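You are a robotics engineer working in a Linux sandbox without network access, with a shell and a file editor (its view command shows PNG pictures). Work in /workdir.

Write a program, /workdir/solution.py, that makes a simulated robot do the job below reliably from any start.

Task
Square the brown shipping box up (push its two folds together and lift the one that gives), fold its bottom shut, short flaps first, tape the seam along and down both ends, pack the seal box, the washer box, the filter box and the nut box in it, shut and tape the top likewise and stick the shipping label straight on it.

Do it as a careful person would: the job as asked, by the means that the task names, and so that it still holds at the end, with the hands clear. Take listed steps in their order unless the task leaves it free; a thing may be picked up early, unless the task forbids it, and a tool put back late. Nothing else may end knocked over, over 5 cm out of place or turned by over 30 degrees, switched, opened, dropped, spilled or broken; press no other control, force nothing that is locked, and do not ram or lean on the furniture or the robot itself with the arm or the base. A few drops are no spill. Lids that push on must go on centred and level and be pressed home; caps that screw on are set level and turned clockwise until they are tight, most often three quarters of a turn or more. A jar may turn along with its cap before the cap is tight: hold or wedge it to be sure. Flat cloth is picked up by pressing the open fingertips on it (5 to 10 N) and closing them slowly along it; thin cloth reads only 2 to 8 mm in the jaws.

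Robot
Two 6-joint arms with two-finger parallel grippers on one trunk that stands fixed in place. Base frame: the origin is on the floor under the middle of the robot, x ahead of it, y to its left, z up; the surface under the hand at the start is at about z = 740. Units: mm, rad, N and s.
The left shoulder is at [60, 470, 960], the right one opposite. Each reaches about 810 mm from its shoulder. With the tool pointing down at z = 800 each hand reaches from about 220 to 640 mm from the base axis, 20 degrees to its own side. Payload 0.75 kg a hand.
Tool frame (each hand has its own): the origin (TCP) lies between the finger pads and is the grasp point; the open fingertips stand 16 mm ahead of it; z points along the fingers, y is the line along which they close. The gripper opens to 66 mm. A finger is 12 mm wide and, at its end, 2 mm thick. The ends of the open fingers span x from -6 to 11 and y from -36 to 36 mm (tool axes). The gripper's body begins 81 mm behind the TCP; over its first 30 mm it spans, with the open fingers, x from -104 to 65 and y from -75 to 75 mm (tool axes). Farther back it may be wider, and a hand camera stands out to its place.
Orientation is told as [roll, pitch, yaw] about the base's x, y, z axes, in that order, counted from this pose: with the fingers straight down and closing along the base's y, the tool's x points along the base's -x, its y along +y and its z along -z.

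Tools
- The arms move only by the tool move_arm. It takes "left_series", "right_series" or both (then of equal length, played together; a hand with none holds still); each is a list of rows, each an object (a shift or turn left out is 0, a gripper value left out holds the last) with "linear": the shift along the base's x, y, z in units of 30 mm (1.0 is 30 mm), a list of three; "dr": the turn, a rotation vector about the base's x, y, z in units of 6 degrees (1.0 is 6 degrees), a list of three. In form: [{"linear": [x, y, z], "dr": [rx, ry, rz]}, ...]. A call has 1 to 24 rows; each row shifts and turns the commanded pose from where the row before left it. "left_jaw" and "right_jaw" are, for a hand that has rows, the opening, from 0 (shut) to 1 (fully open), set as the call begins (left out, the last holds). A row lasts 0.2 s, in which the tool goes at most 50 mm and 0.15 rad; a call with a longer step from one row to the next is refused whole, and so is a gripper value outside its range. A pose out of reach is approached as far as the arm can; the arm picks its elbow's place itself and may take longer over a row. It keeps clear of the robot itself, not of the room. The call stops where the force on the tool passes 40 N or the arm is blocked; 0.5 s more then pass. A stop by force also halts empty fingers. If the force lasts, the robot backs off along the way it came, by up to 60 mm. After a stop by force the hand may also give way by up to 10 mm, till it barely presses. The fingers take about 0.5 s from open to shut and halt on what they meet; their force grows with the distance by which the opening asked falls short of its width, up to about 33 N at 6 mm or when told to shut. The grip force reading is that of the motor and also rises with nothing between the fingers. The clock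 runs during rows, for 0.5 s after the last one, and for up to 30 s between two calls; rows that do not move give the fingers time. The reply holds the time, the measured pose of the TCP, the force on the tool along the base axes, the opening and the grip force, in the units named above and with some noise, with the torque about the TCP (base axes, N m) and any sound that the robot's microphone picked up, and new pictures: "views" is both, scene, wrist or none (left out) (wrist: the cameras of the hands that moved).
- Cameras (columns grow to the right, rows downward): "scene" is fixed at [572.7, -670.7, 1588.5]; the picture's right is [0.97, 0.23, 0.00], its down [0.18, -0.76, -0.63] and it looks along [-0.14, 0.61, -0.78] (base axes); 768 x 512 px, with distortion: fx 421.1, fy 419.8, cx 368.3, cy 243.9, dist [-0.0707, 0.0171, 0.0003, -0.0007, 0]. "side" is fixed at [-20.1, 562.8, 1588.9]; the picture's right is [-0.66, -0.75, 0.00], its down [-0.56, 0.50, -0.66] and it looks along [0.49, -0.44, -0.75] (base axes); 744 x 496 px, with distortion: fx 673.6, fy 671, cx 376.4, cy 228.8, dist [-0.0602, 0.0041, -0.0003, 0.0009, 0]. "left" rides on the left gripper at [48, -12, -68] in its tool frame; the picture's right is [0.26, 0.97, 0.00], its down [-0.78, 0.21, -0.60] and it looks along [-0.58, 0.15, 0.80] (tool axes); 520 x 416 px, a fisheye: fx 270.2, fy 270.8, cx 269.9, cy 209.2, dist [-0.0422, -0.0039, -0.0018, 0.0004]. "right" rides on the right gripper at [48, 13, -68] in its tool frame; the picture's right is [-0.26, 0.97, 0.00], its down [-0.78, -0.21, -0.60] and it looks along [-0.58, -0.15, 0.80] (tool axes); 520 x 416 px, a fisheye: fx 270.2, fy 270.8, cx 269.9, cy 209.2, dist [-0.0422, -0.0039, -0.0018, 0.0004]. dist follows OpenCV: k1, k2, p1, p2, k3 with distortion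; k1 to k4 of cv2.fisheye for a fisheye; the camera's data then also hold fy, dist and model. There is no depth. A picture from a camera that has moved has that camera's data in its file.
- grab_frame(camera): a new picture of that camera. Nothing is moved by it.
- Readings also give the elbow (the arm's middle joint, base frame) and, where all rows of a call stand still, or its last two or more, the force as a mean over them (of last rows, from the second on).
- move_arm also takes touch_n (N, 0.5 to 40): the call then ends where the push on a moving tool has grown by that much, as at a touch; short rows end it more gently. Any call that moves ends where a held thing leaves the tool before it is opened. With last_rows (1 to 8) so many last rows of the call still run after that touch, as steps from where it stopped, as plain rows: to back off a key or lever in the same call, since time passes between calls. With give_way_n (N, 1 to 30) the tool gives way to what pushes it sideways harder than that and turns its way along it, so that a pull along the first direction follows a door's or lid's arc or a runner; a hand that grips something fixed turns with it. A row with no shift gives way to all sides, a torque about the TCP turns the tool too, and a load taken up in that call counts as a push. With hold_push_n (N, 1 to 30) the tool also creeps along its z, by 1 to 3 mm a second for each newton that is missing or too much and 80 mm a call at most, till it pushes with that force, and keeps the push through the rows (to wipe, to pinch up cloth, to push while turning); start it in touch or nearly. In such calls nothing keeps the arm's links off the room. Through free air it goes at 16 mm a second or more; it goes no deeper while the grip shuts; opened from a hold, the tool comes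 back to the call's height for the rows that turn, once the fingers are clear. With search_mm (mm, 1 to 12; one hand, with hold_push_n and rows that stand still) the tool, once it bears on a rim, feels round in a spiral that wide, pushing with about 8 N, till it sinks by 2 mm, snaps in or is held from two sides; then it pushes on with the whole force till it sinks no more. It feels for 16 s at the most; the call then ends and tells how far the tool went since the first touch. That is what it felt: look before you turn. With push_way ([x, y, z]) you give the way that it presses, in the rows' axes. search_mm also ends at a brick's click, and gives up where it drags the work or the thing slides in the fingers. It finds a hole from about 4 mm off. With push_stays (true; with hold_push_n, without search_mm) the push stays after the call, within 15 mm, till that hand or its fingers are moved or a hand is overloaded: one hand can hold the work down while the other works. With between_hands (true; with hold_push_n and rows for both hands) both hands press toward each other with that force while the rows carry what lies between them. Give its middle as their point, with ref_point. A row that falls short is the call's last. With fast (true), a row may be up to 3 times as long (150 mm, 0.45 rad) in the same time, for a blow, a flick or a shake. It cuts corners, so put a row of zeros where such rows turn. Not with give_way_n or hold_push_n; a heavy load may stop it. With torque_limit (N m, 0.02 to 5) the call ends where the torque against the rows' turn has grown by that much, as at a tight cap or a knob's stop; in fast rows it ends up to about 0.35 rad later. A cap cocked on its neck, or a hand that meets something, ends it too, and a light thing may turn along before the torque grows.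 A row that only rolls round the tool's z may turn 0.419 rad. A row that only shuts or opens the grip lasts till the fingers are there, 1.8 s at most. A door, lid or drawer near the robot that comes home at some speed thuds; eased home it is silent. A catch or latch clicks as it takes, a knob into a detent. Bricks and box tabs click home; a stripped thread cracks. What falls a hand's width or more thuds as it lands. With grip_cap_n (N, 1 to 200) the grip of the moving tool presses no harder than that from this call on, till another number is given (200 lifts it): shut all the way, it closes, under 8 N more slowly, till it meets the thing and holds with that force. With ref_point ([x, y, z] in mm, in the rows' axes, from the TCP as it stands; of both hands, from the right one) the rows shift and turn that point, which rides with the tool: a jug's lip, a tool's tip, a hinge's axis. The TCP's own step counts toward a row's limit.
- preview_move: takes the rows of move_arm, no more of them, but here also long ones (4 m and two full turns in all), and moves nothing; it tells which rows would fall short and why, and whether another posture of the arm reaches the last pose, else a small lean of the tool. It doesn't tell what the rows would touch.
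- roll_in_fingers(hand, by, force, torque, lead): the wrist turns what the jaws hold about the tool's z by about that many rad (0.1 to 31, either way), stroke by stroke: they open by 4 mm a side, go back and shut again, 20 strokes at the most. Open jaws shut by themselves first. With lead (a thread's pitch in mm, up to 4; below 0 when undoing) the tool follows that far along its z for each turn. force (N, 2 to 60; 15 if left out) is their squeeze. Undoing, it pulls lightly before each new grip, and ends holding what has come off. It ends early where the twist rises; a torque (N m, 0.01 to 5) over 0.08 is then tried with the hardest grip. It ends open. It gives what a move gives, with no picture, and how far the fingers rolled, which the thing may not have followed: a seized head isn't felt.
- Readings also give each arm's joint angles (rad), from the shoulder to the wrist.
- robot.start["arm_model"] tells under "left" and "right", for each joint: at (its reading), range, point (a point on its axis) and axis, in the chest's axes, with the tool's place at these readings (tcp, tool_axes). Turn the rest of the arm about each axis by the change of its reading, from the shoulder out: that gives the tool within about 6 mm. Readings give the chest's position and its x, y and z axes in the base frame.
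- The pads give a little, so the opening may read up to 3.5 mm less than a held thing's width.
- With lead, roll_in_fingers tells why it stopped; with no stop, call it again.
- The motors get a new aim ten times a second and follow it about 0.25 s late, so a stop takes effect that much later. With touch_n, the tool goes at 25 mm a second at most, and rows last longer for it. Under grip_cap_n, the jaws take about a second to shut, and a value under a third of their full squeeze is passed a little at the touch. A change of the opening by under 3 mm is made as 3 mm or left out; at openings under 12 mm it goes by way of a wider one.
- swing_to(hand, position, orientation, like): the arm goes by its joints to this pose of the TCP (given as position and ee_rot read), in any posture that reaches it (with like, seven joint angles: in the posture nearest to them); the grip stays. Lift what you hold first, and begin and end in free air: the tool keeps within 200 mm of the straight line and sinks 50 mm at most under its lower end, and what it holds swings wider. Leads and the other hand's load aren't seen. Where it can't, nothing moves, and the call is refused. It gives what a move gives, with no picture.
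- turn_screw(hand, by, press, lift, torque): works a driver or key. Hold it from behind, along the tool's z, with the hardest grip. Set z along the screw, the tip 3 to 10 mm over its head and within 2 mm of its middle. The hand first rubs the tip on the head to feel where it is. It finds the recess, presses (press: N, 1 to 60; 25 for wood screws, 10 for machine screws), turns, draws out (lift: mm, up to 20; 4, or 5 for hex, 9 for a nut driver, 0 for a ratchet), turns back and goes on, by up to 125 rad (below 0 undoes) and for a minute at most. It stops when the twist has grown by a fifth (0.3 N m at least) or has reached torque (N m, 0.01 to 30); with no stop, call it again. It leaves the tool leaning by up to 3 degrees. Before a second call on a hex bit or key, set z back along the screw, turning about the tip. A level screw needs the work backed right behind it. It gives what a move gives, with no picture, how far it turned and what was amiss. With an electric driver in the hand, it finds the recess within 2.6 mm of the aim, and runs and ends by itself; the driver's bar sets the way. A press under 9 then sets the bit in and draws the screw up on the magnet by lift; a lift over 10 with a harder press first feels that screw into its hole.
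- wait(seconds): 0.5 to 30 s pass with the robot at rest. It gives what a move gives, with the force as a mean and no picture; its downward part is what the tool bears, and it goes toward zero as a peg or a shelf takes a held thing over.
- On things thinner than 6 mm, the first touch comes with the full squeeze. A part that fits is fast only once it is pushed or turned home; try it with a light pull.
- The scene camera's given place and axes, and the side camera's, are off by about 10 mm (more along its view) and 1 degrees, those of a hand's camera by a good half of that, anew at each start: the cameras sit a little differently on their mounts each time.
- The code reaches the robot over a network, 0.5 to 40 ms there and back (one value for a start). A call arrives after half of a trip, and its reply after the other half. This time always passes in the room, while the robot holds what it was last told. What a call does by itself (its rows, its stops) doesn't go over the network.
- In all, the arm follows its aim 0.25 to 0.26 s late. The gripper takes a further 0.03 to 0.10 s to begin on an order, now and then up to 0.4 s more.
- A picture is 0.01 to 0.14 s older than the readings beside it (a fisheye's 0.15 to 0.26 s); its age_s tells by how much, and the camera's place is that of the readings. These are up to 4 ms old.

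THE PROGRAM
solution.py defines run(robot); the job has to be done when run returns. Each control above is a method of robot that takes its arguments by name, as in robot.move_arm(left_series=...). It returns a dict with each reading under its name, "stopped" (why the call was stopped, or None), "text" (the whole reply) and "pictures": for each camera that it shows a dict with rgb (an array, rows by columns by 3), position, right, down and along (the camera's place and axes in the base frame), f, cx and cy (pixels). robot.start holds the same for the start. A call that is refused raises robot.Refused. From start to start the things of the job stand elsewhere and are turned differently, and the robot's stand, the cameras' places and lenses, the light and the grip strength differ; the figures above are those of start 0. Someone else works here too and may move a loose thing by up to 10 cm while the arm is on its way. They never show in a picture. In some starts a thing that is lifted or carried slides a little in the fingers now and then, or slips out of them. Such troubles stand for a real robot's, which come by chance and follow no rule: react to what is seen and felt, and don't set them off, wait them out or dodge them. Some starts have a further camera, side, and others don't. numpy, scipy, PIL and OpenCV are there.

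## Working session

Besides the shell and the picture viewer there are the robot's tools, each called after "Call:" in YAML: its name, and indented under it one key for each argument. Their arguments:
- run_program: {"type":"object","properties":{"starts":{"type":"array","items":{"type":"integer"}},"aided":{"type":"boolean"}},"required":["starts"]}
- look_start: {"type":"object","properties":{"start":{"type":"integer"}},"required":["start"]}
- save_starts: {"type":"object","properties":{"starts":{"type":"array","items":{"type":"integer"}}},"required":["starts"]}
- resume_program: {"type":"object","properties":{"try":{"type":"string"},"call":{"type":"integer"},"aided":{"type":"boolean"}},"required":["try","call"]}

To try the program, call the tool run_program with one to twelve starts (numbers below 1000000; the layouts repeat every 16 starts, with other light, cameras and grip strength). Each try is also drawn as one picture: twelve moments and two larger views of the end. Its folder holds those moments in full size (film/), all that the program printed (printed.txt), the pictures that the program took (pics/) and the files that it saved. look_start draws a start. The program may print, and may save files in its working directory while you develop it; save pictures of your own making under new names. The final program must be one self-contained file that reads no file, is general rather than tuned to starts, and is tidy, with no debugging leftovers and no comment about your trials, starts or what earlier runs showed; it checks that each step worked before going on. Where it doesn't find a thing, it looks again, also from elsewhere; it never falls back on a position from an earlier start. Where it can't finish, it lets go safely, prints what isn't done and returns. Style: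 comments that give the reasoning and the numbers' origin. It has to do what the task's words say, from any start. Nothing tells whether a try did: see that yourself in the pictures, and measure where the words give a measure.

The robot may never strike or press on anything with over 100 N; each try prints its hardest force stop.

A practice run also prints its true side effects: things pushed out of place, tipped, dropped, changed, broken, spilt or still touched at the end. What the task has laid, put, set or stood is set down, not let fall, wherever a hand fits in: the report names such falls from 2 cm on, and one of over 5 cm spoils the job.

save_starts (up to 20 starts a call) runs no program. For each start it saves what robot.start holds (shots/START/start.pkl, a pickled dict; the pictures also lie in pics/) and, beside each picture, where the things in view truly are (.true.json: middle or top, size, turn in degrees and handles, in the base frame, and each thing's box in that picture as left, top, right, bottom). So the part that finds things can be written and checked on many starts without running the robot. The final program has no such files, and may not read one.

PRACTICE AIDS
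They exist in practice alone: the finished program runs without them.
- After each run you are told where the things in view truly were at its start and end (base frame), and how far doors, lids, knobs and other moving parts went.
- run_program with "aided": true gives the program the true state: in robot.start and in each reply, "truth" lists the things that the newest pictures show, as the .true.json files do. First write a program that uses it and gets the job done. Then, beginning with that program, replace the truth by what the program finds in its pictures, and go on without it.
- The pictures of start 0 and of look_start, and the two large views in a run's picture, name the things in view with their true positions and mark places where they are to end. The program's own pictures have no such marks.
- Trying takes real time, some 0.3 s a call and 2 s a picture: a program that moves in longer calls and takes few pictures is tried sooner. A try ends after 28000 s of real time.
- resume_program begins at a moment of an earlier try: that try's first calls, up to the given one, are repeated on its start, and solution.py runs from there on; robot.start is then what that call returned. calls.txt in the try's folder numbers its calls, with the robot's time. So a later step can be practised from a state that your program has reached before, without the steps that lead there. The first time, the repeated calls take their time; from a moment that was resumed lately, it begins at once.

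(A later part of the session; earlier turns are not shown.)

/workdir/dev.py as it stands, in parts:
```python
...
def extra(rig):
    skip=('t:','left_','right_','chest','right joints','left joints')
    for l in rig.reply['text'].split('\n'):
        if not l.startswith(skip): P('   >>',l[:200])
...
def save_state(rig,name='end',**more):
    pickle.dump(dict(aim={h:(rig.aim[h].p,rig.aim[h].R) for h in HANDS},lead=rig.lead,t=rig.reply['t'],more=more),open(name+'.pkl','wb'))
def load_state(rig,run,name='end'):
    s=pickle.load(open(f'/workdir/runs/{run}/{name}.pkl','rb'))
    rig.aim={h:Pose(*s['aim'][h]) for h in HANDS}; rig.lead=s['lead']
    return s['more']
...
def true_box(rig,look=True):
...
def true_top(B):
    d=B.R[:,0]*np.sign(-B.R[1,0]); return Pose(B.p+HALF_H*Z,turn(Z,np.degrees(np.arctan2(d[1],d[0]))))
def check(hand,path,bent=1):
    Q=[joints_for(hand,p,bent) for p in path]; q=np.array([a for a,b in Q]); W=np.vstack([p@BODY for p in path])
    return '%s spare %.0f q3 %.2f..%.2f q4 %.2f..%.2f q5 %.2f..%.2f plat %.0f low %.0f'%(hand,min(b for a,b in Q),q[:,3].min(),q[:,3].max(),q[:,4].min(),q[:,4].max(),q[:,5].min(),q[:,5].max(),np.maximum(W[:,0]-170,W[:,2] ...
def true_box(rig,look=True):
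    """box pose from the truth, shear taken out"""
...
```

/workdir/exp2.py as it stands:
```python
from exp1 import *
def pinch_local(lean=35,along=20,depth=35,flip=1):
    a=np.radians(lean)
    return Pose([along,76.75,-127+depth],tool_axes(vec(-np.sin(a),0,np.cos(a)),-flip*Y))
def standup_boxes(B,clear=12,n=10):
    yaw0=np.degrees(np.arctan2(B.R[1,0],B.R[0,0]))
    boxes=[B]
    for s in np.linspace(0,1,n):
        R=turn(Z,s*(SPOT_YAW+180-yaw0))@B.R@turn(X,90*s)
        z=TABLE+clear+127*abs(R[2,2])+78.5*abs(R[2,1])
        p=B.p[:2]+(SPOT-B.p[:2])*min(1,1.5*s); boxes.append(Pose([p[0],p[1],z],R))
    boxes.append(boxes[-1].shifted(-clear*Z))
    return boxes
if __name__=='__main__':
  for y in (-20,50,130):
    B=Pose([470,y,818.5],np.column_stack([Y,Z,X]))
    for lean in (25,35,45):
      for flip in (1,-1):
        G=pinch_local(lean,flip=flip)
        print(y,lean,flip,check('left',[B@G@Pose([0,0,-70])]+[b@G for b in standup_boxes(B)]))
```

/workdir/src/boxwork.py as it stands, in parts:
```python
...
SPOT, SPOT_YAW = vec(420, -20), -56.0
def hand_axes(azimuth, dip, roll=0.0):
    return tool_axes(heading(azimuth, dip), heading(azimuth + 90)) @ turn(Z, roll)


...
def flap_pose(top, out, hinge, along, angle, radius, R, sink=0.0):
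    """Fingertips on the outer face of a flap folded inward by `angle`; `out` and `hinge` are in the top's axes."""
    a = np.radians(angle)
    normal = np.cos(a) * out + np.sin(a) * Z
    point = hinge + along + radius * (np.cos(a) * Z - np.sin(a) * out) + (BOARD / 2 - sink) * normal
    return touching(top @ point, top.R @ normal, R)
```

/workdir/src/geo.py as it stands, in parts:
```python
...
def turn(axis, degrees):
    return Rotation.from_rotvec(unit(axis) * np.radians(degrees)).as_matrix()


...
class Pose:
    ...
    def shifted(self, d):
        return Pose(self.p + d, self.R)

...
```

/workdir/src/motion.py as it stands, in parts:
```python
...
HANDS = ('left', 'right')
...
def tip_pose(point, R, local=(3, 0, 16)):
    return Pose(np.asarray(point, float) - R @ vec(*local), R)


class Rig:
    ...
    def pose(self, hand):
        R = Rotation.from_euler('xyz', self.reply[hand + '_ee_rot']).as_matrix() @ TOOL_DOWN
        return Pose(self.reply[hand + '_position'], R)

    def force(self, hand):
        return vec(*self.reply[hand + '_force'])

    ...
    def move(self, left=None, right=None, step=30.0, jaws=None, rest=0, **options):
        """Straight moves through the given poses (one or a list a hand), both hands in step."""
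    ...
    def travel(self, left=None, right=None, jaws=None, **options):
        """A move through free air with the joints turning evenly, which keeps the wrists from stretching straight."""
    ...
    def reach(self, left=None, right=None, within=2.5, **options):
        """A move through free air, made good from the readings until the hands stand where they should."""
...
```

Call:
resume_program:
  try: "024_start4"
  call: 78
  aided: true

```text
start 4: the program ran to its end; ended at 201 s after 33 calls; force stops 0; side effects: none; picture: runs/027_start4/film.png
truly, at the start (base frame, mm): brown shipping box middle [410.0, 50.0, 742.0], turned -90.0 degrees; seal box middle [631.0, 421.0, 764.0], turned 150.0 degrees; brown shipping box inside top [365.0, 50.0, 818.0], turned -90.0 degrees; washer box middle [579.0, 336.0, 766.0], turned 145.0 degrees; filter box middle [521.0, 489.0, 763.0], turned 147.0 degrees; nut box middle [468.0, 405.0, 765.0], turned 151.0 degrees; shipping label middle [450.0, -450.0, 821.0], turned -90.0 degrees; brown shipping box back bottom flap middle [321.0, -100.0, 751.0], turned to 0.0 degrees (shut 90.0, open 0.0); brown shipping box back wall middle [410.0, -100.0, 751.0], turned to 178.0 degrees (shut 90.0, open 0.0); brown shipping box front bottom flap middle [321.0, 50.0, 742.0], turned to 0.0 degrees (shut 90.0, open 0.0); brown shipping box left bottom flap middle [325.0, 85.0, 748.0], turned to 0.0 degrees (shut 90.0, open 0.0); brown shipping box back top flap middle [499.0, -100.0, 751.0], turned to 0.0 degrees (shut 90.0, open 0.0); brown shipping box left wall middle [410.0, 85.0, 748.0], turned to 2.0 degrees (shut 90.0, open 0.0); brown shipping box front top flap middle [499.0, 50.0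, 742.0], turned to 0.0 degrees (shut 90.0, open 0.0); brown shipping box left top flap middle [495.0, 85.0, 748.0], turned to 0.0 degrees (shut 90.0, open 0.0); red tape gun middle [410.0, -315.0, 775.0], turned 0.0 degrees
truly, at the end (base frame, mm): brown shipping box middle [356.0, -61.0, 866.0], turned -50.0 degrees; seal box middle [631.0, 421.0, 764.0], turned 150.0 degrees; brown shipping box inside top [414.0, -11.0, 911.0], turned -50.0 degrees; washer box middle [579.0, 336.0, 766.0], turned 145.0 degrees; filter box middle [521.0, 489.0, 763.0], turned 147.0 degrees; nut box middle [468.0, 405.0, 765.0], turned 151.0 degrees; shipping label middle [450.0, -450.0, 821.0], turned -90.0 degrees; brown shipping box right bottom flap middle [494.0, -107.0, 951.0], turned to 1.4 degrees (shut 90.0, open 0.0); brown shipping box left bottom flap middle [351.0, 62.0, 951.0], turned to 1.4 degrees (shut 90.0, open 0.0); brown shipping box back bottom flap middle [490.0, 15.0, 955.0], turned to -0.5 degrees (shut 90.0, open 0.0); brown shipping box front bottom flap middle [356.0, -61.0, 955.0], turned to -0.0 degrees (shut 90.0, open 0.0); brown shipping box right wall middle [495.0, -108.0, 866.0], turned to 78.6 degrees (shut 90.0, open 0.0); brown shipping box left wall middle [350.0, 63.0, 866.0], turned to 78.6 degrees (shut 90.0, open 0.0); brown shipping box back wall middle [489.0, 15.0, 866.0], turned to 101.4 degrees (shut 90.0, open 0.0); brown shipping box right top flap middle [495.0, -108.0, 782.0], turned to -0.0 degrees (shut 90.0, open 0.0); brown shipping box left top flap middle [350.0, 63.0, 782.0], turned to -0.0 degrees (shut 90.0, open 0.0)
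truly, parts that move: brown shipping box back bottom flap turns from 90 (shut) to 0 (open) degrees: 0 at the start, -0.5 to 0 on the way, -0.5 at the end; brown shipping box back wall turns from 90 (shut) to 0 (open) degrees: 178 at the start, 98.4 to 178 on the way, 101.4 at the end; brown shipping box front bottom flap turns from 90 (shut) to 0 (open) degrees: 0 at the start, 0 to 0 on the way, -0 at the end; brown shipping box left bottom flap turns from 90 (shut) to 0 (open) degrees: 0 at the start, 0 to 7.3 on the way, 1.4 at the end; brown shipping box back top flap turns from 90 (shut) to 0 (open) degrees: 0 at the start, 0 to 0 on the way, 0 at the end; brown shipping box left wall turns from 90 (shut) to 0 (open) degrees: 2 at the start, 2 to 81.6 on the way, 78.6 at the end; brown shipping box front top flap turns from 90 (shut) to 0 (open) degrees: 0 at the start, 0 to 0.5 on the way, 0.5 at the end; brown shipping box left top flap turns from 90 (shut) to 0 (open) degrees: 0 at the start, 0 to 0 on the way, -0 at the end
```

```bash
cd /workdir && ./last | grep -v truebox
```

```text
== 027_start4  (111 calls)
closed58 q 0.92 0.13 1.78 0.03 0.67 -0.05 lim 1.09 spare 180 plat 167 low 260 q 0.48 0.72 0.84 0.56 1.56 -1.54 lim 0.50 spare 31 plat 271 low 260
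   z 866.2 sh 81.6 fl 0.1 1.3  l along -2.5 out 22.0 z 53.7 e[0.0 0.0 0.0] r along 1.2 out 21.5 z 47.7 e[0.0 0.0 0.0]
   z 866.2 sh 81.5 fl 2.8 2.3  l along 1.6 out 1.7 z 49.9 e[-0.7 1.0 -1.7] r along -0.2 out 4.8 z 52.0 e[3.5 -5.8 0.3]
   z 866.2 sh 81.0 fl 3.3 3.0  l along 6.1 out 0.6 z 60.7 e[0.4 -1.6 -2.9] r along -0.1 out 3.6 z 66.3 e[4.4 -5.0 2.7]
   z 866.2 sh 81.0 fl 3.8 3.2  l along 6.0 out 0.0 z 62.6 e[0.5 -2.1 -1.1] r along 0.3 out 3.1 z 68.0 e[4.5 -4.4 4.4]
   z 866.2 sh 80.7 fl 3.4 3.5  l along 6.6 out 1.4 z 49.0 e[-0.4 -0.8 -2.7] r along -2.1 out 3.6 z 53.2 e[3.8 -4.8 1.6]
   z 866.2 sh 80.7 fl 1.4 1.4  l along 2.6 out 31.3 z 120.7 e[0.2 -2.6 -0.7] r along 0.9 out 30.4 z 122.6 e[0.0 0.0 0.0]
closed20 q 0.73 0.16 2.25 2.33 0.72 -2.62 lim 0.43 spare 293 plat 121 low 184 q 0.31 0.75 1.22 1.32 1.48 -1.96 lim 0.47 spare 77 plat 282 low 184
   z 866.2 sh 80.7 fl 1.4 1.4  l along -3.3 out 18.2 z 50.4 e[0.0 0.0 0.0] r along 3.0 out 18.9 z 52.9 e[0.0 0.0 0.0]
   z 866.2 sh 80.5 fl 6.8 3.8  l along 0.2 out -1.5 z 50.7 e[-0.3 2.5 -1.0] r along 1.4 out 2.8 z 47.4 e[5.5 -5.2 -4.3]
   z 877.4 sh 80.5 fl 7.0 5.3  l along 0.6 out -2.0 z 50.4 e[0.6 2.1 -2.6] r along 1.5 out 1.9 z 46.9 e[4.6 -5.1 -4.9]
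   z 879.4 sh 80.5 fl 7.3 5.5  l along -0.1 out -2.6 z 50.3 e[0.7 1.3 -0.6] r along 1.6 out 1.7 z 47.1 e[4.9 -5.0 -2.8]
   z 867.7 sh 79.0 fl 6.8 5.9  l along -0.0 out -1.7 z 50.0 e[-1.2 1.9 -1.6] r along 1.8 out 0.8 z 47.3 e[3.2 -4.2 -1.4]
   z 866.2 sh 78.6 fl 1.2 1.5  l along -2.8 out 27.8 z 121.9 e[1.8 0.6 0.1] r along 10.2 out 25.6 z 114.6 e[0.8 3.4 -7.1]
pad q 0.94 0.30 1.43 -0.02 1.02 1.61 lim 0.92 spare 112 plat 209 low 302 q 0.59 0.81 0.56 0.39 1.71 0.16 lim 0.41 spare 10 plat 258 low 302
   z 866.2 sh 78.7 fl 1.0 1.4  l along 4.4 out -1.1 z 66.9 e[0.0 0.0 0.0] r along -3.1 out -9.6 z 60.2 e[0.0 0.0 0.0]
   z 866.8 sh 78.6 fl 2.7 2.0  l along 8.0 out -24.6 z 66.3 e[-2.6 2.2 -0.6] r along -3.4 out -22.6 z 64.8 e[4.5 -4.6 -1.3]
   z 882.0 sh 78.6 fl 4.0 3.7  l along 7.3 out -26.5 z 66.3 e[-0.7 0.3 1.5] r along -3.9 out -23.7 z 66.4 e[5.7 -3.3 4.2]
   z 882.3 sh 78.6 fl 4.3 4.0  l along 7.4 out -26.7 z 67.1 e[-0.5 -0.2 2.8] r along -3.9 out -24.3 z 66.5 e[5.8 -3.0 4.4]
   z 866.2 sh 78.6 fl 4.3 4.3  l along 8.3 out -26.1 z 66.7 e[-1.3 1.5 -0.5] r along -3.5 out -25.3 z 67.0 e[3.9 -1.7 -0.1]
   z 866.2 sh 78.6 fl 1.4 1.4  l along 4.7 out 2.4 z 95.4 e[1.3 -0.2 -41.7] r along -2.7 out 2.9 z 93.7 e[0.0 0.0 0.0]
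```

```bash
cd /workdir && cat >> exp2.py <<'E'
def pad_short(T,h,a,r,w=40):
    al=np.degrees(np.arctan2(T.R[1,0],T.R[0,0])); o=-SIDE[h]*X
    dip=np.interp(a,[0,45,80,134],[68,60,58,66])
    R=hand_axes(al if h=='left' else al+180,dip,-90*SIDE[h])
    if h=='right': R=turn(T.R[:,0],-18)@R
    s=np.sign(R[:,1]@(T.R@o)); b=np.radians(a); n=np.cos(b)*o+np.sin(b)*Z
    return tip_pose(T@(111.75*o-5.75*Z+r*(np.cos(b)*Z-np.sin(b)*o)+2.5*n),R,(2,s*(w/2+0.5),16))
if __name__=='__main__':
  for z in (919.75,845.5):
    T=Pose([*SPOT,z],turn(Z,SPOT_YAW))
    for h in HANDS: print(check(h,[pad_short(T,h,a,np.interp(a,[60,100,134],[58,42,34])) for a in range(-15,135,10)]), f1(pad_short(T,h,0,58).R[:,2]*100))
E
./py exp2.py | tail -4
cat > solution.py <<'E'
import sys
sys.path.insert(0,'/workdir')
from exp2 import *
def run(robot):
    rig=Rig(robot); load_state(rig,'024_start4','stood')
    B=true_box(rig); T=true_top(B)
    at=lambda a:{h:pad_short(T,h,a,np.interp(a,[60,100,134],[58,42,34])) for h in HANDS}
    def lag(tag): P(tag,' '.join('%s e%s F%s'%(h[0],f1(T.R.T@(rig.pose(h).p-rig.aim[h].p)),f0(T.R.T@rig.force(h))) for h in HANDS)); extra(rig); true_box(rig,False)
    rig.move(left=rig.aim['left'].shifted(vec(-20,30,25)),jaws={'left':40,'right':40})
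    rig.travel(**{h:p.shifted(60*Z) for h,p in at(-15).items()})
    rig.reach(**at(-15)); lag('start')
    for a in (0,10,20,30,45,60,75,90,105,120,134):
        rig.move(**at(a),step=6); lag(a)
        if a in (45,90,134): robot.grab_frame(camera='side')
    rig.reply=robot.wait(seconds=10); lag('held')
    for a in (110,90,70,50):
        rig.move(**at(a),step=12); lag(a)
    rig.move(**{h:rig.aim[h].shifted(60*Z) for h in HANDS}); st(rig,'out')
    B=true_box(rig)
    save_state(rig,'short')
E
```

```text
left spare 117 q3 0.03..0.05 q4 0.68..1.00 q5 1.48..1.50 plat 135 low 960 [20.9 -31.1 -92.7]
right spare -45 q3 0.46..0.63 q4 2.02..2.17 q5 0.24..0.35 plat 260 low 950 [-44.7 15.0 -88.2]
left spare 142 q3 0.03..0.07 q4 0.48..0.78 q5 1.46..1.49 plat 124 low 885 [20.9 -31.1 -92.7]
right spare -25 q3 0.43..0.60 q4 1.92..2.07 q5 0.18..0.28 plat 260 low 875 [-44.7 15.0 -88.2]
```

```bash
cd /workdir && sed -i 's/turn(T.R\[:,0\],-18)/turn(T.R[:,0],15)/' exp2.py && ./py exp2.py | tail -4
```

```text
left spare 117 q3 0.03..0.05 q4 0.68..1.00 q5 1.48..1.50 plat 135 low 960 [20.9 -31.1 -92.7]
right spare 64 q3 0.41..0.61 q4 1.06..1.28 q5 -0.26..-0.14 plat 215 low 948 [-1.1 44.5 -89.6]
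left spare 142 q3 0.03..0.07 q4 0.48..0.78 q5 1.46..1.49 plat 124 low 885 [20.9 -31.1 -92.7]
right spare 89 q3 0.44..0.67 q4 0.90..1.08 q5 -0.39..-0.24 plat 215 low 874 [-1.1 44.5 -89.6]
```

Call:
resume_program:
  try: "024_start4"
  call: 78
  aided: true

```text
start 4: the program ran to its end; ended at 177 s after 30 calls; force stops 0; side effects: none; picture: runs/028_start4/film.png
truly, at the start (base frame, mm): brown shipping box middle [410.0, 50.0, 742.0], turned -90.0 degrees; seal box middle [631.0, 421.0, 764.0], turned 150.0 degrees; brown shipping box inside top [365.0, 50.0, 818.0], turned -90.0 degrees; washer box middle [579.0, 336.0, 766.0], turned 145.0 degrees; filter box middle [521.0, 489.0, 763.0], turned 147.0 degrees; nut box middle [468.0, 405.0, 765.0], turned 151.0 degrees; shipping label middle [450.0, -450.0, 821.0], turned -90.0 degrees; brown shipping box back bottom flap middle [321.0, -100.0, 751.0], turned to 0.0 degrees (shut 90.0, open 0.0); brown shipping box back wall middle [410.0, -100.0, 751.0], turned to 178.0 degrees (shut 90.0, open 0.0); brown shipping box front bottom flap middle [321.0, 50.0, 742.0], turned to 0.0 degrees (shut 90.0, open 0.0); brown shipping box left bottom flap middle [325.0, 85.0, 748.0], turned to 0.0 degrees (shut 90.0, open 0.0); brown shipping box back top flap middle [499.0, -100.0, 751.0], turned to 0.0 degrees (shut 90.0, open 0.0); brown shipping box left wall middle [410.0, 85.0, 748.0], turned to 2.0 degrees (shut 90.0, open 0.0); brown shipping box front top flap middle [499.0, 50.0, 742.0], turned to 0.0 degrees (shut 90.0, open 0.0); brown shipping box left top flap middle [495.0, 85.0, 748.0], turned to 0.0 degrees (shut 90.0, open 0.0); red tape gun middle [410.0, -315.0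, 775.0], turned 0.0 degrees
truly, at the end (base frame, mm): brown shipping box middle [375.0, -55.0, 866.0], turned -50.0 degrees; seal box middle [631.0, 421.0, 764.0], turned 150.0 degrees; brown shipping box inside top [434.0, -5.0, 911.0], turned -50.0 degrees; washer box middle [579.0, 336.0, 766.0], turned 145.0 degrees; filter box middle [521.0, 489.0, 763.0], turned 147.0 degrees; nut box middle [468.0, 405.0, 765.0], turned 151.0 degrees; shipping label middle [450.0, -450.0, 821.0], turned -90.0 degrees; brown shipping box right bottom flap middle [487.0, -66.0, 929.0], turned to 66.3 degrees (shut 90.0, open 0.0); brown shipping box left bottom flap middle [386.0, 48.0, 923.0], turned to 75.3 degrees (shut 90.0, open 0.0); brown shipping box front bottom flap middle [375.0, -56.0, 955.0], turned to -1.3 degrees (shut 90.0, open 0.0); brown shipping box back bottom flap middle [498.0, 40.0, 955.0], turned to -1.5 degrees (shut 90.0, open 0.0); brown shipping box left wall middle [364.0, 77.0, 866.0], turned to 87.1 degrees (shut 90.0, open 0.0); brown shipping box right wall middle [509.0, -93.0, 866.0], turned to 87.1 degrees (shut 90.0, open 0.0); brown shipping box back wall middle [497.0, 39.0, 866.0], turned to 92.9 degrees (shut 90.0, open 0.0); brown shipping box left top flap middle [364.0, 77.0, 782.0], turned to -0.0 degrees (shut 90.0, open 0.0); brown shipping box right top flap middle [509.0, -93.0, 782.0], turned to -0.0 degrees (shut 90.0, open 0.0)
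truly, parts that move: brown shipping box back bottom flap turns from 90 (shut) to 0 (open) degrees: 0 at the start, -11 to 0 on the way, -1.5 at the end; brown shipping box back wall turns from 90 (shut) to 0 (open) degrees: 178 at the start, 91.1 to 178 on the way, 92.9 at the end; brown shipping box front bottom flap turns from 90 (shut) to 0 (open) degrees: 0 at the start, -13 to 0 on the way, -1.3 at the end; brown shipping box left bottom flap turns from 90 (shut) to 0 (open) degrees: 0 at the start, 0 to 126.6 on the way, 75.3 at the end; brown shipping box back top flap turns from 90 (shut) to 0 (open) degrees: 0 at the start, 0 to 0 on the way, 0 at the end; brown shipping box left wall turns from 90 (shut) to 0 (open) degrees: 2 at the start, 2 to 88.9 on the way, 87.1 at the end; brown shipping box front top flap turns from 90 (shut) to 0 (open) degrees: 0 at the start, 0 to 0 on the way, 0 at the end; brown shipping box left top flap turns from 90 (shut) to 0 (open) degrees: 0 at the start, 0 to 0 on the way, -0 at the end
```

```bash
cd /workdir && ./last | sed 's/ L \[.*az/ az/; s/n [0-9]* res [0-9.]*//'
```

```text
== 028_start4  (108 calls)
   truebox [425.5 -21.6 866.1] az 125.4 H [-0.0, -0.0, -1.0]  sh 82 rb=1
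start l e[0.0 0.0 0.0] F[10 1 1] r e[0.0 0.0 0.0] F[2 15 1]
   truebox [436.1 -7.2 866.2] az 130.8 H [-0.0, 0.0, -1.0]  sh 79 rb=-1
0 l e[-2.6 0.4 0.4] F[-10 0 -2] r e[1.0 -1.1 3.5] F[-0 -2 -5]
   truebox [437.0 -8.4 866.2] az 131.0 H [-0.0, -0.0, -1.0]  sh 79 rb=-1
10 l e[-1.5 -1.1 0.6] F[-13 0 -3] r e[4.8 -0.0 4.1] F[2 11 3]
   truebox [439.8 -12.5 866.2] az 131.3 H [-0.0, -0.0, -1.0]  sh 79 lb=6 rb=4
20 l e[-2.1 -2.5 2.2] F[-10 0 2] r e[10.2 -0.1 1.7] F[3 6 4]
   truebox [441.6 -16.2 866.3] az 131.3 H [-0.0, 0.0, -1.0]  sh 77 lb=12 rb=11
30 l e[-0.8 -3.6 3.1] F[-14 -1 2] r e[14.1 1.3 4.4] F[4 5 8]
   truebox [441.7 -15.9 866.3] az 131.3 H [-0.0, 0.0, -1.0]  sh 77 bb=-1 fb=-3 lb=22 rb=16
45 l e[-1.2 -4.8 5.4] F[-3 -1 9] r e[17.4 2.7 9.9] F[5 1 7]
   truebox [442.4 -15.5 866.2] az 131.2 H [-0.0, 0.0, -1.0]  sh 77 bb=-4 fb=-7 lb=36 rb=26
60 l e[-0.5 -4.8 8.6] F[-12 0 8] r e[17.8 3.1 14.8] F[5 1 10]
   truebox [443.0 -16.0 866.2] az 130.9 H [-0.0, 0.0, -1.0]  sh 78 bb=-8 fb=-11 lb=49 rb=40
75 l e[3.6 -3.4 18.3] F[-0 -0 15] r e[12.4 2.9 21.8] F[4 7 14]
   truebox [443.5 -16.3 866.1] az 130.7 H [0.0, 0.0, -1.0]  sh 79 bb=-11 fb=-13 lb=56 rb=53
90 l e[3.2 2.8 11.3] F[5 1 8] r e[-4.1 -1.9 14.3] F[-2 3 7]
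   truebox [438.8 -8.5 866.3] az 130.4 H [0.0, 0.0, -1.0]  sh 87 bb=-2 fb=-2 lb=78 rb=78
105 l e[2.1 0.3 8.7] F[5 1 6] r e[-11.3 -3.9 11.4] F[-2 3 6]
   truebox [437.4 -9.1 866.3] az 130.5 H [0.0, -0.0, -1.0]  sh 88 bb=-2 fb=-2 lb=94 rb=94
120 l e[2.7 -0.6 9.2] F[6 1 5] r e[-15.3 -4.1 11.0] F[-3 3 5]
   truebox [437.2 -9.1 866.2] az 130.5 H [0.0, -0.0, -1.0]  sh 88 bb=-2 fb=-2 lb=106 rb=105
134 l e[2.1 -0.8 8.3] F[6 1 4] r e[-17.8 -3.8 12.4] F[-4 7 11]
   truebox [436.5 -8.6 866.0] az 130.4 H [-0.0, 0.0, -1.0]  sh 88 bb=-2 fb=-1 lb=120 rb=111
held l e[-0.1 -0.8 4.9] F[4 0 3] r e[-17.6 -4.2 12.2] F[-3 5 10]
   truebox [435.8 -8.2 866.0] az 130.5 H [-0.0, 0.0, -1.0]  sh 89 bb=-2 fb=-2 lb=127 rb=111
110 l e[-2.2 -1.3 2.1] F[-1 2 -2] r e[-7.1 -4.7 9.6] F[-2 -10 0]
   truebox [435.6 -8.8 866.3] az 130.5 H [-0.0, -0.0, -1.0]  sh 89 bb=-2 fb=-1 lb=109 rb=101
90 l e[-1.5 -1.7 -0.1] F[1 0 -3] r e[1.2 -2.3 9.2] F[-0 -6 -2]
   truebox [437.5 -9.2 866.2] az 130.5 H [0.0, 0.0, -1.0]  sh 87 bb=-2 fb=-1 lb=92 rb=84
70 l e[-1.9 -4.6 -3.7] F[1 0 -4] r e[2.4 -2.4 0.5] F[1 -1 -6]
   truebox [436.5 -8.0 866.3] az 130.5 H [0.0, 0.0, -1.0]  sh 87 bb=-2 fb=-1 lb=75 rb=72
50 l e[-1.7 -5.7 -3.6] F[-0 -1 -5] r e[-1.3 -3.6 1.8] F[-0 -1 -4]
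   truebox [436.3 -8.0 866.3] az 130.5 H [0.0, 0.0, -1.0]  sh 87 bb=-2 fb=-1 lb=75 rb=66
out l t176 [388 24 1033] e [-4.9 -3.6 -3.6] 0.8 F [-0 0 -4] w40.0 q5 0.98
out r t176 [454 -73 1036] e [-1.8 -0.5 -0.4] 0.7 F [-2 -2 -4] w40.0 q5 1.41
   truebox [436.3 -8.0 866.3] az 130.5 H [0.0, 0.0, -1.0]  sh 87 bb=-2 fb=-1 lb=75 rb=66
```

```bash
cd /workdir && sed -i 's/dip=np.interp(a,\[0,45,80,134\],\[68,60,58,66\])/dip=np.interp(a,[0,45,90,134,150],[68,62,62,70,76])/; s/def pad_short(T,h,a,r,w=40)/def pad_short(T,h,a,r,w=44)/' exp2.py
cat > solution.py <<'E'
import sys
sys.path.insert(0,'/workdir')
from exp2 import *
def run(robot):
    rig=Rig(robot); load_state(rig,'024_start4','stood')
    B=true_box(rig); T=true_top(B)
    at=lambda a:{h:pad_short(T,h,a,47) for h in HANDS}
    def lag(tag): P(tag,' '.join('%s e%s F%s'%(h[0],f1(T.R.T@(rig.pose(h).p-rig.aim[h].p)),f0(T.R.T@rig.force(h))) for h in HANDS)); extra(rig); true_box(rig,False)
    def arc(a,b,step=8):
        A=np.linspace(a,b,int(abs(a-b)/12)+2)[1:]; rig.move(**{h:[at(x)[h] for x in A] for h in HANDS},step=step); lag(b)
    rig.move(left=rig.aim['left'].shifted(vec(-20,30,25)),right=rig.aim['right'].shifted(vec(0,-30,140)),jaws={'left':44,'right':44})
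    rig.travel(**{h:p.shifted(70*Z) for h,p in at(-18).items()})
    rig.reach(**at(-18)); lag('start')
    arc(-18,45); arc(45,90); arc(90,135); arc(135,150); arc(150,160)
    robot.grab_frame(camera='side')
    rig.reply=robot.wait(seconds=10); lag('held')
    arc(160,70,15)
    arc(70,160,15); rig.reply=robot.wait(seconds=30); rig.reply=robot.wait(seconds=30); lag('held')
    arc(160,70,15)
    rig.move(**{h:rig.aim[h].shifted(60*Z) for h in HANDS}); st(rig,'out')
    rig.reply=robot.wait(seconds=20)
    B=true_box(rig)
    save_state(rig,'short')
E
```

```text
(no output)
```

Call:
resume_program:
  try: "024_start4"
  call: 78
  aided: true

```text
start 4: the program ran to its end; ended at 260 s after 26 calls; force stops 0; side effects: none; picture: runs/029_start4/film.png
truly, at the start (base frame, mm): brown shipping box middle [410.0, 50.0, 742.0], turned -90.0 degrees; seal box middle [631.0, 421.0, 764.0], turned 150.0 degrees; brown shipping box inside top [365.0, 50.0, 818.0], turned -90.0 degrees; washer box middle [579.0, 336.0, 766.0], turned 145.0 degrees; filter box middle [521.0, 489.0, 763.0], turned 147.0 degrees; nut box middle [468.0, 405.0, 765.0], turned 151.0 degrees; shipping label middle [450.0, -450.0, 821.0], turned -90.0 degrees; brown shipping box back bottom flap middle [321.0, -100.0, 751.0], turned to 0.0 degrees (shut 90.0, open 0.0); brown shipping box back wall middle [410.0, -100.0, 751.0], turned to 178.0 degrees (shut 90.0, open 0.0); brown shipping box front bottom flap middle [321.0, 50.0, 742.0], turned to 0.0 degrees (shut 90.0, open 0.0); brown shipping box left bottom flap middle [325.0, 85.0, 748.0], turned to 0.0 degrees (shut 90.0, open 0.0); brown shipping box back top flap middle [499.0, -100.0, 751.0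], turned to 0.0 degrees (shut 90.0, open 0.0); brown shipping box left wall middle [410.0, 85.0, 748.0], turned to 2.0 degrees (shut 90.0, open 0.0); brown shipping box front top flap middle [499.0, 50.0, 742.0], turned to 0.0 degrees (shut 90.0, open 0.0); brown shipping box left top flap middle [495.0, 85.0, 748.0], turned to 0.0 degrees (shut 90.0, open 0.0); red tape gun middle [410.0, -315.0, 775.0], turned 0.0 degrees
truly, at the end (base frame, mm): brown shipping box middle [350.0, -64.0, 866.0], turned -58.0 degrees; seal box middle [631.0, 421.0, 764.0], turned 150.0 degrees; brown shipping box inside top [416.0, -24.0, 911.0], turned -58.0 degrees; washer box middle [579.0, 336.0, 766.0], turned 145.0 degrees; filter box middle [521.0, 489.0, 763.0], turned 147.0 degrees; nut box middle [468.0, 405.0, 765.0], turned 151.0 degrees; shipping label middle [450.0, -450.0, 821.0], turned -90.0 degrees; brown shipping box left bottom flap middle [377.0, 40.0, 917.0], turned to 84.9 degrees (shut 90.0, open 0.0); brown shipping box back bottom flap middle [482.0, 17.0, 955.0], turned to -1.3 degrees (shut 90.0, open 0.0); brown shipping box right bottom flap middle [454.0, -86.0, 917.0], turned to 84.5 degrees (shut 90.0, open 0.0); brown shipping box front bottom flap middle [349.0, -64.0, 955.0], turned to -1.4 degrees (shut 90.0, open 0.0); brown shipping box left wall middle [357.0, 72.0, 866.0], turned to 90.1 degrees (shut 90.0, open 0.0); brown shipping box right wall middle [474.0, -119.0, 866.0], turned to 90.1 degrees (shut 90.0, open 0.0); brown shipping box back wall middle [481.0, 17.0, 866.0], turned to 89.9 degrees (shut 90.0, open 0.0); brown shipping box left top flap middle [357.0, 72.0, 782.0], turned to -0.0 degrees (shut 90.0, open 0.0); brown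 shipping box right top flap middle [474.0, -119.0, 782.0], turned to -0.0 degrees (shut 90.0, open 0.0)
truly, parts that move: brown shipping box back bottom flap turns from 90 (shut) to 0 (open) degrees: 0 at the start, -4.1 to 0 on the way, -1.3 at the end; brown shipping box back wall turns from 90 (shut) to 0 (open) degrees: 178 at the start, 87.8 to 178 on the way, 89.9 at the end; brown shipping box front bottom flap turns from 90 (shut) to 0 (open) degrees: 0 at the start, -9.8 to 0 on the way, -1.4 at the end; brown shipping box left bottom flap turns from 90 (shut) to 0 (open) degrees: 0 at the start, 0 to 141.1 on the way, 84.9 at the end; brown shipping box back top flap turns from 90 (shut) to 0 (open) degrees: 0 at the start, 0 to 0 on the way, 0 at the end; brown shipping box left wall turns from 90 (shut) to 0 (open) degrees: 2 at the start, 2 to 92.2 on the way, 90.1 at the end; brown shipping box front top flap turns from 90 (shut) to 0 (open) degrees: 0 at the start, 0 to 0 on the way, 0 at the end; brown shipping box left top flap turns from 90 (shut) to 0 (open) degrees: 0 at the start, 0 to 0 on the way, -0 at the end
```

```bash
cd /workdir && sed -i "s#cat \$d/log.txt 2>/dev/null |#cat \$d/log.txt 2>/dev/null | sed 's/ L \\\\[[^]]*\\\\]//; s/ n [0-9]* res [0-9.]*//; s/-0.0,/0,/g; s/0.0,/0,/g' |#" last && ./last
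```

```text
== 029_start4  (104 calls)
   truebox [425.5 -21.6 866.1] az 125.4 H [0, 0, -1.0] sh 82 rb=1
start l e[0.0 0.0 0.0] F[11 -0 1] r e[0.0 0.0 0.0] F[-1 -5 0]
   truebox [425.5 -21.5 866.2] az 125.4 H [0, 0, -1.0] sh 82 rb=1
45 l e[-2.8 -2.5 4.6] F[-7 -0 8] r e[18.8 5.5 9.6] F[4 3 8]
   truebox [428.3 -22.3 866.1] az 125.4 H [0, 0, -1.0] sh 82 fb=-3 lb=36 rb=22
90 l e[1.9 -0.8 15.5] F[-2 -1 12] r e[18.5 6.2 18.2] F[4 4 14]
   truebox [431.0 -24.5 866.1] az 125.0 H [0, 0, -1.0] sh 86 bb=-4 fb=-5 lb=71 rb=67
135 l e[1.7 -2.1 7.1] F[-4 -0 3] r e[1.7 2.0 15.0] F[-0 4 9]
   truebox [424.8 -22.9 866.1] az 124.6 H [0, 0, -1.0] sh 89 bb=-1 fb=-9 lb=130 rb=125
150 l e[3.4 -2.3 8.7] F[-3 0 3] r e[-3.2 1.7 14.2] F[-1 5 10]
   truebox [423.1 -22.1 866.0] az 124.6 H [0, 0, -1.0] sh 90 bb=-1 fb=-10 lb=141 rb=140
160 l e[7.1 -2.2 13.4] F[23 -0 4] r e[-12.6 1.6 17.8] F[-5 8 14]
   truebox [421.5 -19.9 866.1] az 124.7 H [0, 0, -1.0] sh 92 bb=-1 fb=-10 lb=141 rb=140
held l e[6.5 -2.4 13.4] F[16 0 5] r e[-13.3 1.5 17.8] F[-5 7 12]
   truebox [421.0 -19.3 866.1] az 124.7 H [0, 0, -1.0] sh 92 bb=-1 fb=-10 lb=141 rb=140
70 l e[-1.8 -2.1 -2.9] F[6 -0 -1] r e[4.6 0.9 2.5] F[-0 -1 -5]
   truebox [419.1 -24.3 866.3] az 122.4 H [0, 0, -1.0] sh 91 bb=-1 fb=-2 lb=85 rb=84
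160 l e[4.7 -0.8 13.1] F[22 1 3] r e[-16.4 1.5 18.3] F[-6 9 12]
   truebox [416.4 -19.2 866.0] az 122.6 H [0, 0, -1.0] sh 91 bb=-1 fb=-3 lb=140 rb=139
held l e[1.8 -2.6 13.7] F[10 -0 3] r e[-19.0 -0.1 18.2] F[-6 2 10]
   truebox [414.0 -18.2 866.0] az 122.5 H [0, 0, -1.0] sh 92 bb=-1 fb=-3 lb=140 rb=139
70 l e[-2.5 -2.2 -5.4] F[1 0 -4] r e[3.1 1.7 2.8] F[0 -0 -5]
   truebox [415.5 -23.4 866.3] az 121.5 H [0, 0, -1.0] sh 90 bb=-1 fb=-1 lb=85 rb=84
out l t239 [393 24 1013] e [-1.3 -0.8 -2.9] 0.4 F [0 1 -5] w44.0 q5 0.99
out r t239 [461 -71 1020] e [6.9 -0.9 4.6] 0.4 F [-1 -1 -4] w44.5 q5 1.36
   truebox [415.5 -23.4 866.3] az 121.5 H [0, 0, -1.0] sh 90 bb=-1 fb=-1 lb=85 rb=84
```

```bash
cd /workdir && cat >> dev.py <<'E'
def _surf(x0,x1,y0,y1,z0,z1,d=8):
    g=np.stack(np.meshgrid(*[np.linspace(a,b,int((b-a)/d)+2) for a,b in ((x0,x1),(y0,y1),(z0,z1))],indexing='ij'),-1).reshape(-1,3)
    return g[(g[:,0]==x0)|(g[:,0]==x1)|(g[:,1]==y0)|(g[:,1]==y1)|(g[:,2]==z0)|(g[:,2]==z1)]
HULL=np.vstack([_surf(-20,20,-75,75,-107,-81),_surf(-32,22,-28,28,-140,-107),_surf(-30,30,-30,30,-230,-140),_surf(-110,-55,-25,25,-145,-98),_surf(42,66,-25,25,-92,-66)])
def fingers(w):
    return np.array([(2+sx*(6+0.17*(16-z)),sy*(w/2+k*(2+0.27*(16-z))),z) for z in np.arange(16,-82,-8) for sx in (-1,0,1) for sy in (-1,1) for k in (0,1)])
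def hull(pose,w=66): return pose@np.vstack([HULL,fingers(w)])
def gap(A,B):
    from scipy.spatial import cKDTree
    return cKDTree(A).query(B)[0].min()
E
cat >> exp2.py <<'E'
def long_pose(T,h,a,x=0,r=None):
    al=np.degrees(np.arctan2(T.R[1,0],T.R[0,0])); o=SIDE[h]*Y
    R=hand_axes(al,62) if h=='left' else hand_axes(al+100,52)
    return flap_pose(T,o,76.75*o-1.75*Z,x*X,a,r or np.interp(a,[30,90],[54,44]),R)
def straddle(T,a,x=-65,dip=65,sink=0):
    al=np.degrees(np.arctan2(T.R[1,0],T.R[0,0])); b=np.radians(a); R=hand_axes(al,dip)
    return tip_pose(T@(vec(x,76.75-43*np.sin(b),-1.75+43*np.cos(b))+(3.5-sink)*vec(0,np.cos(b),np.sin(b))),R,(2,33.75,16))
if __name__=='__main__':
  for z in (919.75,845.5):
    T=Pose([*SPOT,z],turn(Z,SPOT_YAW))
    for x in (0,20):
      for h in HANDS: print(check(h,[long_pose(T,h,a,x) for a in range(-15,95,15)]))
      print('gap',[round(gap(hull(long_pose(T,'left',a,x),0),hull(long_pose(T,'right',a,x),0))) for a in (45,70,90)],[round(gap(hull(straddle(T,a)),hull(long_pose(T,'right',90,x),0))) for a in (30,60,90)])
    print(check('left',[straddle(T,a) for a in (20,60,90)]))
E
./py exp2.py | tail -14
```

```text
left spare 47 q3 0.07..0.12 q4 0.88..1.06 q5 -0.26..-0.14 plat 181 low 965
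right spare 164 q3 -0.31..-0.24 q4 0.47..0.58 q5 0.36..0.47 plat 133 low 949
gap [32, 21, 19] [25, 5, 3]
left spare 29 q3 0.06..0.11 q4 0.94..1.14 q5 -0.25..-0.13 plat 190 low 965
right spare 171 q3 -0.25..-0.19 q4 0.45..0.56 q5 0.28..0.38 plat 136 low 949
gap [32, 21, 19] [31, 9, 7]
left spare 109 q3 0.03..0.06 q4 0.81..0.93 q5 -0.15..-0.07 plat 141 low 969
left spare 69 q3 0.08..0.14 q4 0.69..0.85 q5 -0.30..-0.16 plat 174 low 891
right spare 184 q3 -0.51..-0.37 q4 0.27..0.36 q5 0.51..0.69 plat 86 low 874
gap [32, 21, 19] [25, 5, 3]
left spare 50 q3 0.07..0.13 q4 0.75..0.91 q5 -0.28..-0.15 plat 185 low 891
right spare 191 q3 -0.44..-0.30 q4 0.25..0.34 q5 0.41..0.59 plat 90 low 874
gap [32, 21, 19] [31, 9, 7]
left spare 133 q3 0.04..0.08 q4 0.60..0.72 q5 -0.17..-0.08 plat 118 low 895
```

```bash
cd /workdir && sed -i 's/R=hand_axes(al,62) if h==.left. else hand_axes(al+100,52)/R=hand_axes(al+10,60) if h=="left" else hand_axes(al+112,54)/; s/def straddle(T,a,x=-65,dip=65/def straddle(T,a,x=-82,dip=63/' exp2.py && ./py exp2.py | tail -14
cat > solution.py <<'E'
import sys
sys.path.insert(0,'/workdir')
from exp2 import *
def run(robot):
    rig=Rig(robot); load_state(rig,'029_start4','short')
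    B=true_box(rig); T=true_top(B)
    at=lambda a:{h:long_pose(T,h,a,15) for h in HANDS}
    def lag(tag): P(tag,' '.join('%s e%s F%s'%(h[0],f1(T.R.T@(rig.pose(h).p-rig.aim[h].p)),f0(T.R.T@rig.force(h))) for h in HANDS)); extra(rig); true_box(rig,False)
    def arc(a,b,step=8):
        A=np.linspace(a,b,int(abs(a-b)/12)+2)[1:]; rig.move(**{h:[at(x)[h] for x in A] for h in HANDS},step=step); lag(b)
    rig.move(**{h:rig.aim[h].shifted(25*Z) for h in HANDS},jaws={'left':0,'right':0})
    rig.travel(**{h:p.shifted(60*Z) for h,p in at(-20).items()})
    rig.reach(**at(-20)); lag('start')
    arc(-20,20); arc(20,50); arc(50,90); arc(90,105)
    robot.grab_frame(camera='side')
    rig.reply=robot.wait(seconds=5); lag('held')
    rig.move(left=[at(a)['left'] for a in (75,55,35,15)],step=15); lag('back')
    rig.move(left=[rig.aim['left'].shifted(40*Z),straddle(T,15).shifted(45*Z)],jaws={'left':66})
    rig.reach(left=straddle(T,15)); lag('over'); robot.grab_frame(camera='side')
    rig.move(left=[straddle(T,a) for a in (30,45,60,75,90)],step=8); lag('down')
    rig.move(left=straddle(T,90,sink=14),step=4); lag('pressed')
    rig.move(right=rig.aim['right'].shifted(T.R@vec(10,-30,40)),step=15); lag('right off')
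    robot.grab_frame(camera='side');robot.grab_frame(camera='left')
    rig.reply=robot.wait(seconds=20); lag('later')
    save_state(rig,'held')
E
```

```text
left spare 56 q3 -0.07..0.01 q4 0.82..0.98 q5 -0.03..0.13 plat 179 low 962
right spare 159 q3 0.03..0.10 q4 0.50..0.61 q5 -0.15..-0.05 plat 140 low 952
gap [27, 14, 12] [32, 11, 5]
left spare 38 q3 -0.07..0.01 q4 0.88..1.04 q5 -0.02..0.13 plat 187 low 962
right spare 164 q3 0.09..0.16 q4 0.50..0.60 q5 -0.24..-0.14 plat 149 low 952
gap [27, 14, 12] [40, 26, 23]
left spare 132 q3 0.04..0.08 q4 0.72..0.84 q5 -0.17..-0.08 plat 133 low 966
left spare 79 q3 -0.08..0.02 q4 0.63..0.76 q5 -0.03..0.15 plat 170 low 888
right spare 179 q3 0.05..0.17 q4 0.30..0.38 q5 -0.22..-0.07 plat 92 low 878
gap [27, 14, 12] [32, 11, 5]
left spare 59 q3 -0.08..0.01 q4 0.68..0.82 q5 -0.02..0.15 plat 181 low 888
right spare 185 q3 0.15..0.26 q4 0.29..0.38 q5 -0.36..-0.21 plat 103 low 878
gap [27, 14, 12] [40, 26, 23]
left spare 157 q3 0.05..0.10 q4 0.51..0.63 q5 -0.20..-0.10 plat 108 low 891
```

Call:
resume_program:
  try: "029_start4"
  call: 101
  aided: true

```text
start 4: the program ran to its end; ended at 312 s after 26 calls; force stops 0; side effects: ct carton front bottom is still touched; ct carton back bottom is still touched; picture: runs/030_start4/film.png
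truly, at the start (base frame, mm): brown shipping box middle [410.0, 50.0, 742.0], turned -90.0 degrees; seal box middle [631.0, 421.0, 764.0], turned 150.0 degrees; brown shipping box inside top [365.0, 50.0, 818.0], turned -90.0 degrees; washer box middle [579.0, 336.0, 766.0], turned 145.0 degrees; filter box middle [521.0, 489.0, 763.0], turned 147.0 degrees; nut box middle [468.0, 405.0, 765.0], turned 151.0 degrees; shipping label middle [450.0, -450.0, 821.0], turned -90.0 degrees; brown shipping box back bottom flap middle [321.0, -100.0, 751.0], turned to 0.0 degrees (shut 90.0, open 0.0); brown shipping box back wall middle [410.0, -100.0, 751.0], turned to 178.0 degrees (shut 90.0, open 0.0); brown shipping box front bottom flap middle [321.0, 50.0, 742.0], turned to 0.0 degrees (shut 90.0, open 0.0); brown shipping box left bottom flap middle [325.0, 85.0, 748.0], turned to 0.0 degrees (shut 90.0, open 0.0); brown shipping box back top flap middle [499.0, -100.0, 751.0], turned to 0.0 degrees (shut 90.0, open 0.0); brown shipping box left wall middle [410.0, 85.0, 748.0], turned to 2.0 degrees (shut 90.0, open 0.0); brown shipping box front top flap middle [499.0, 50.0, 742.0], turned to 0.0 degrees (shut 90.0, open 0.0); brown shipping box left top flap middle [495.0, 85.0, 748.0], turned to 0.0 degrees (shut 90.0, open 0.0); red tape gun middle [410.0, -315.0, 775.0], turned 0.0 degrees
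truly, at the end (base frame, mm): brown shipping box middle [398.0, -36.0, 866.0], turned -52.0 degrees; seal box middle [631.0, 421.0, 764.0], turned 150.0 degrees; brown shipping box inside top [458.0, 11.0, 911.0], turned -52.0 degrees; washer box middle [579.0, 336.0, 766.0], turned 145.0 degrees; filter box middle [521.0, 489.0, 763.0], turned 147.0 degrees; nut box middle [468.0, 405.0, 765.0], turned 151.0 degrees; shipping label middle [450.0, -450.0, 821.0], turned -90.0 degrees; brown shipping box front bottom flap middle [385.0, -45.0, 951.0], turned to -23.5 degrees (shut 90.0, open 0.0); brown shipping box left bottom flap middle [414.0, 66.0, 915.0], turned to 87.9 degrees (shut 90.0, open 0.0); brown shipping box left wall middle [392.0, 97.0, 867.0], turned to 87.4 degrees (shut 90.0, open 0.0); brown shipping box back bottom flap middle [494.0, 30.0, 929.0], turned to 73.1 degrees (shut 90.0, open 0.0); brown shipping box right bottom flap middle [506.0, -49.0, 914.0], turned to 89.3 degrees (shut 90.0, open 0.0); brown shipping box back wall middle [523.0, 53.0, 868.0], turned to 92.6 degrees (shut 90.0, open 0.0); brown shipping box left top flap middle [393.0, 98.0, 782.0], turned to -0.0 degrees (shut 90.0, open 0.0); brown shipping box front top flap middle [402.0, -32.0, 777.0], turned to 7.2 degrees (shut 90.0, open 0.0); brown shipping box right wall middle [529.0, -80.0, 867.0], turned to 87.4 degrees (shut 90.0, open 0.0)
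truly, parts that move: brown shipping box back bottom flap turns from 90 (shut) to 0 (open) degrees: 0 at the start, -4.1 to 89.5 on the way, 73.1 at the end; brown shipping box back wall turns from 90 (shut) to 0 (open) degrees: 178 at the start, 87.8 to 178 on the way, 92.6 at the end; brown shipping box front bottom flap turns from 90 (shut) to 0 (open) degrees: 0 at the start, -23.5 to 11.6 on the way, -23.5 at the end; brown shipping box left bottom flap turns from 90 (shut) to 0 (open) degrees: 0 at the start, 0 to 141.1 on the way, 87.9 at the end; brown shipping box back top flap turns from 90 (shut) to 0 (open) degrees: 0 at the start, -0.3 to 3.9 on the way, 3.9 at the end; brown shipping box left wall turns from 90 (shut) to 0 (open) degrees: 2 at the start, 2 to 92.2 on the way, 87.4 at the end; brown shipping box front top flap turns from 90 (shut) to 0 (open) degrees: 0 at the start, -2.1 to 7.2 on the way, 7.2 at the end; brown shipping box left top flap turns from 90 (shut) to 0 (open) degrees: 0 at the start, 0 to 0 on the way, -0 at the end
```

```bash
cd /workdir && ./last
```

```text
== 030_start4  (127 calls)
   truebox [415.5 -23.4 866.3] az 121.5 H [0, 0, -1.0] sh 90 bb=-1 fb=-1 lb=85 rb=84
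start l e[0.0 0.0 0.0] F[-2 -1 -4] r e[0.0 0.0 0.0] F[1 2 3]
   truebox [414.4 -24.8 866.3] az 122.3 H [0, 0, -1.0] sh 89 bb=1 fb=-1 lb=85 rb=84 ft=2
20 l e[-2.6 22.3 3.8] F[14 8 4] r e[-2.8 -4.0 -2.1] F[2 -13 -1]
   truebox [422.1 -21.8 866.4] az 127.5 H [0, 0, -1.0] sh 88 bb=10 fb=9 lb=85 rb=85 ft=1
50 l e[-5.2 38.9 10.1] F[12 9 4] r e[-4.9 -6.2 -2.7] F[3 -17 1]
   truebox [439.9 -7.8 866.3] az 129.3 H [0, 0, -1.0] sh 90 bb=33 fb=12 lb=85 rb=86 bt=3
90 l e[-1.7 21.4 14.5] F[0 4 6] r e[-3.5 -5.9 -4.7] F[-1 -3 3]
   truebox [448.5 4.5 866.2] az 125.1 H [0, 0, -1.0] sh 89 bb=79 fb=2 lb=89 rb=89 bt=2
105 l e[-1.9 19.9 15.9] F[3 5 7] r e[-3.0 -3.1 3.7] F[-1 -3 8]
   truebox [450.5 5.8 866.2] az 125.2 H [0, 0, -1.0] sh 89 bb=88 fb=2 lb=90 rb=90 bt=4 ft=-2
held l e[-1.6 16.3 13.8] F[0 3 6] r e[-2.9 -2.7 3.5] F[-1 -3 8]
   truebox [450.7 6.2 866.1] az 125.2 H [0, 0, -1.0] sh 89 bb=90 fb=1 lb=90 rb=90 bt=4 ft=-2
back l e[0.5 4.0 0.0] F[-9 -2 -4] r e[1.6 -1.3 -0.6] F[-1 0 3]
   truebox [458.0 10.8 866.3] az 126.4 H [0, 0, -1.0] sh 89 bb=50 fb=1 lb=86 rb=87 ft=-1
over l e[0.0 0.0 0.0] F[1 -0 4] r e[1.7 -1.8 -1.6] F[-0 0 2]
   truebox [468.8 18.8 866.3] az 126.6 H [0, 0, -1.0] sh 89 bb=52 fb=1 lb=87 rb=88 ft=-1
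down l e[3.5 3.7 12.8] F[-2 2 14] r e[2.2 -2.3 -2.3] F[-1 0 2]
   truebox [458.2 9.8 867.9] az 126.3 H [0.02, 0.02, -1.0] sh 89 bb=66 fb=-14 lb=88 rb=89 ft=5
pressed l e[7.3 4.2 20.1] F[-3 2 20] r e[3.1 -2.4 -2.9] F[1 -1 2]
   truebox [461.0 9.4 866.2] az 127.7 H [0, 0, -1.0] sh 87 bb=70 fb=-19 lb=88 rb=89 ft=7
right off l e[7.5 1.6 17.9] F[-0 -1 16] r e[3.2 -0.5 0.6] F[-1 9 -1]
   truebox [460.5 8.9 866.6] az 127.6 H [0.01, 0.01, -1.0] sh 87 bb=72 fb=-22 lb=88 rb=89 ft=7
later l e[7.7 0.8 16.7] F[-1 1 15] r e[4.2 -2.5 0.9] F[-2 4 -1]
   truebox [460.5 8.7 866.7] az 127.7 H [0.01, 0.01, -1.0] sh 87 bb=73 fb=-24 lb=88 rb=89 ft=7
```

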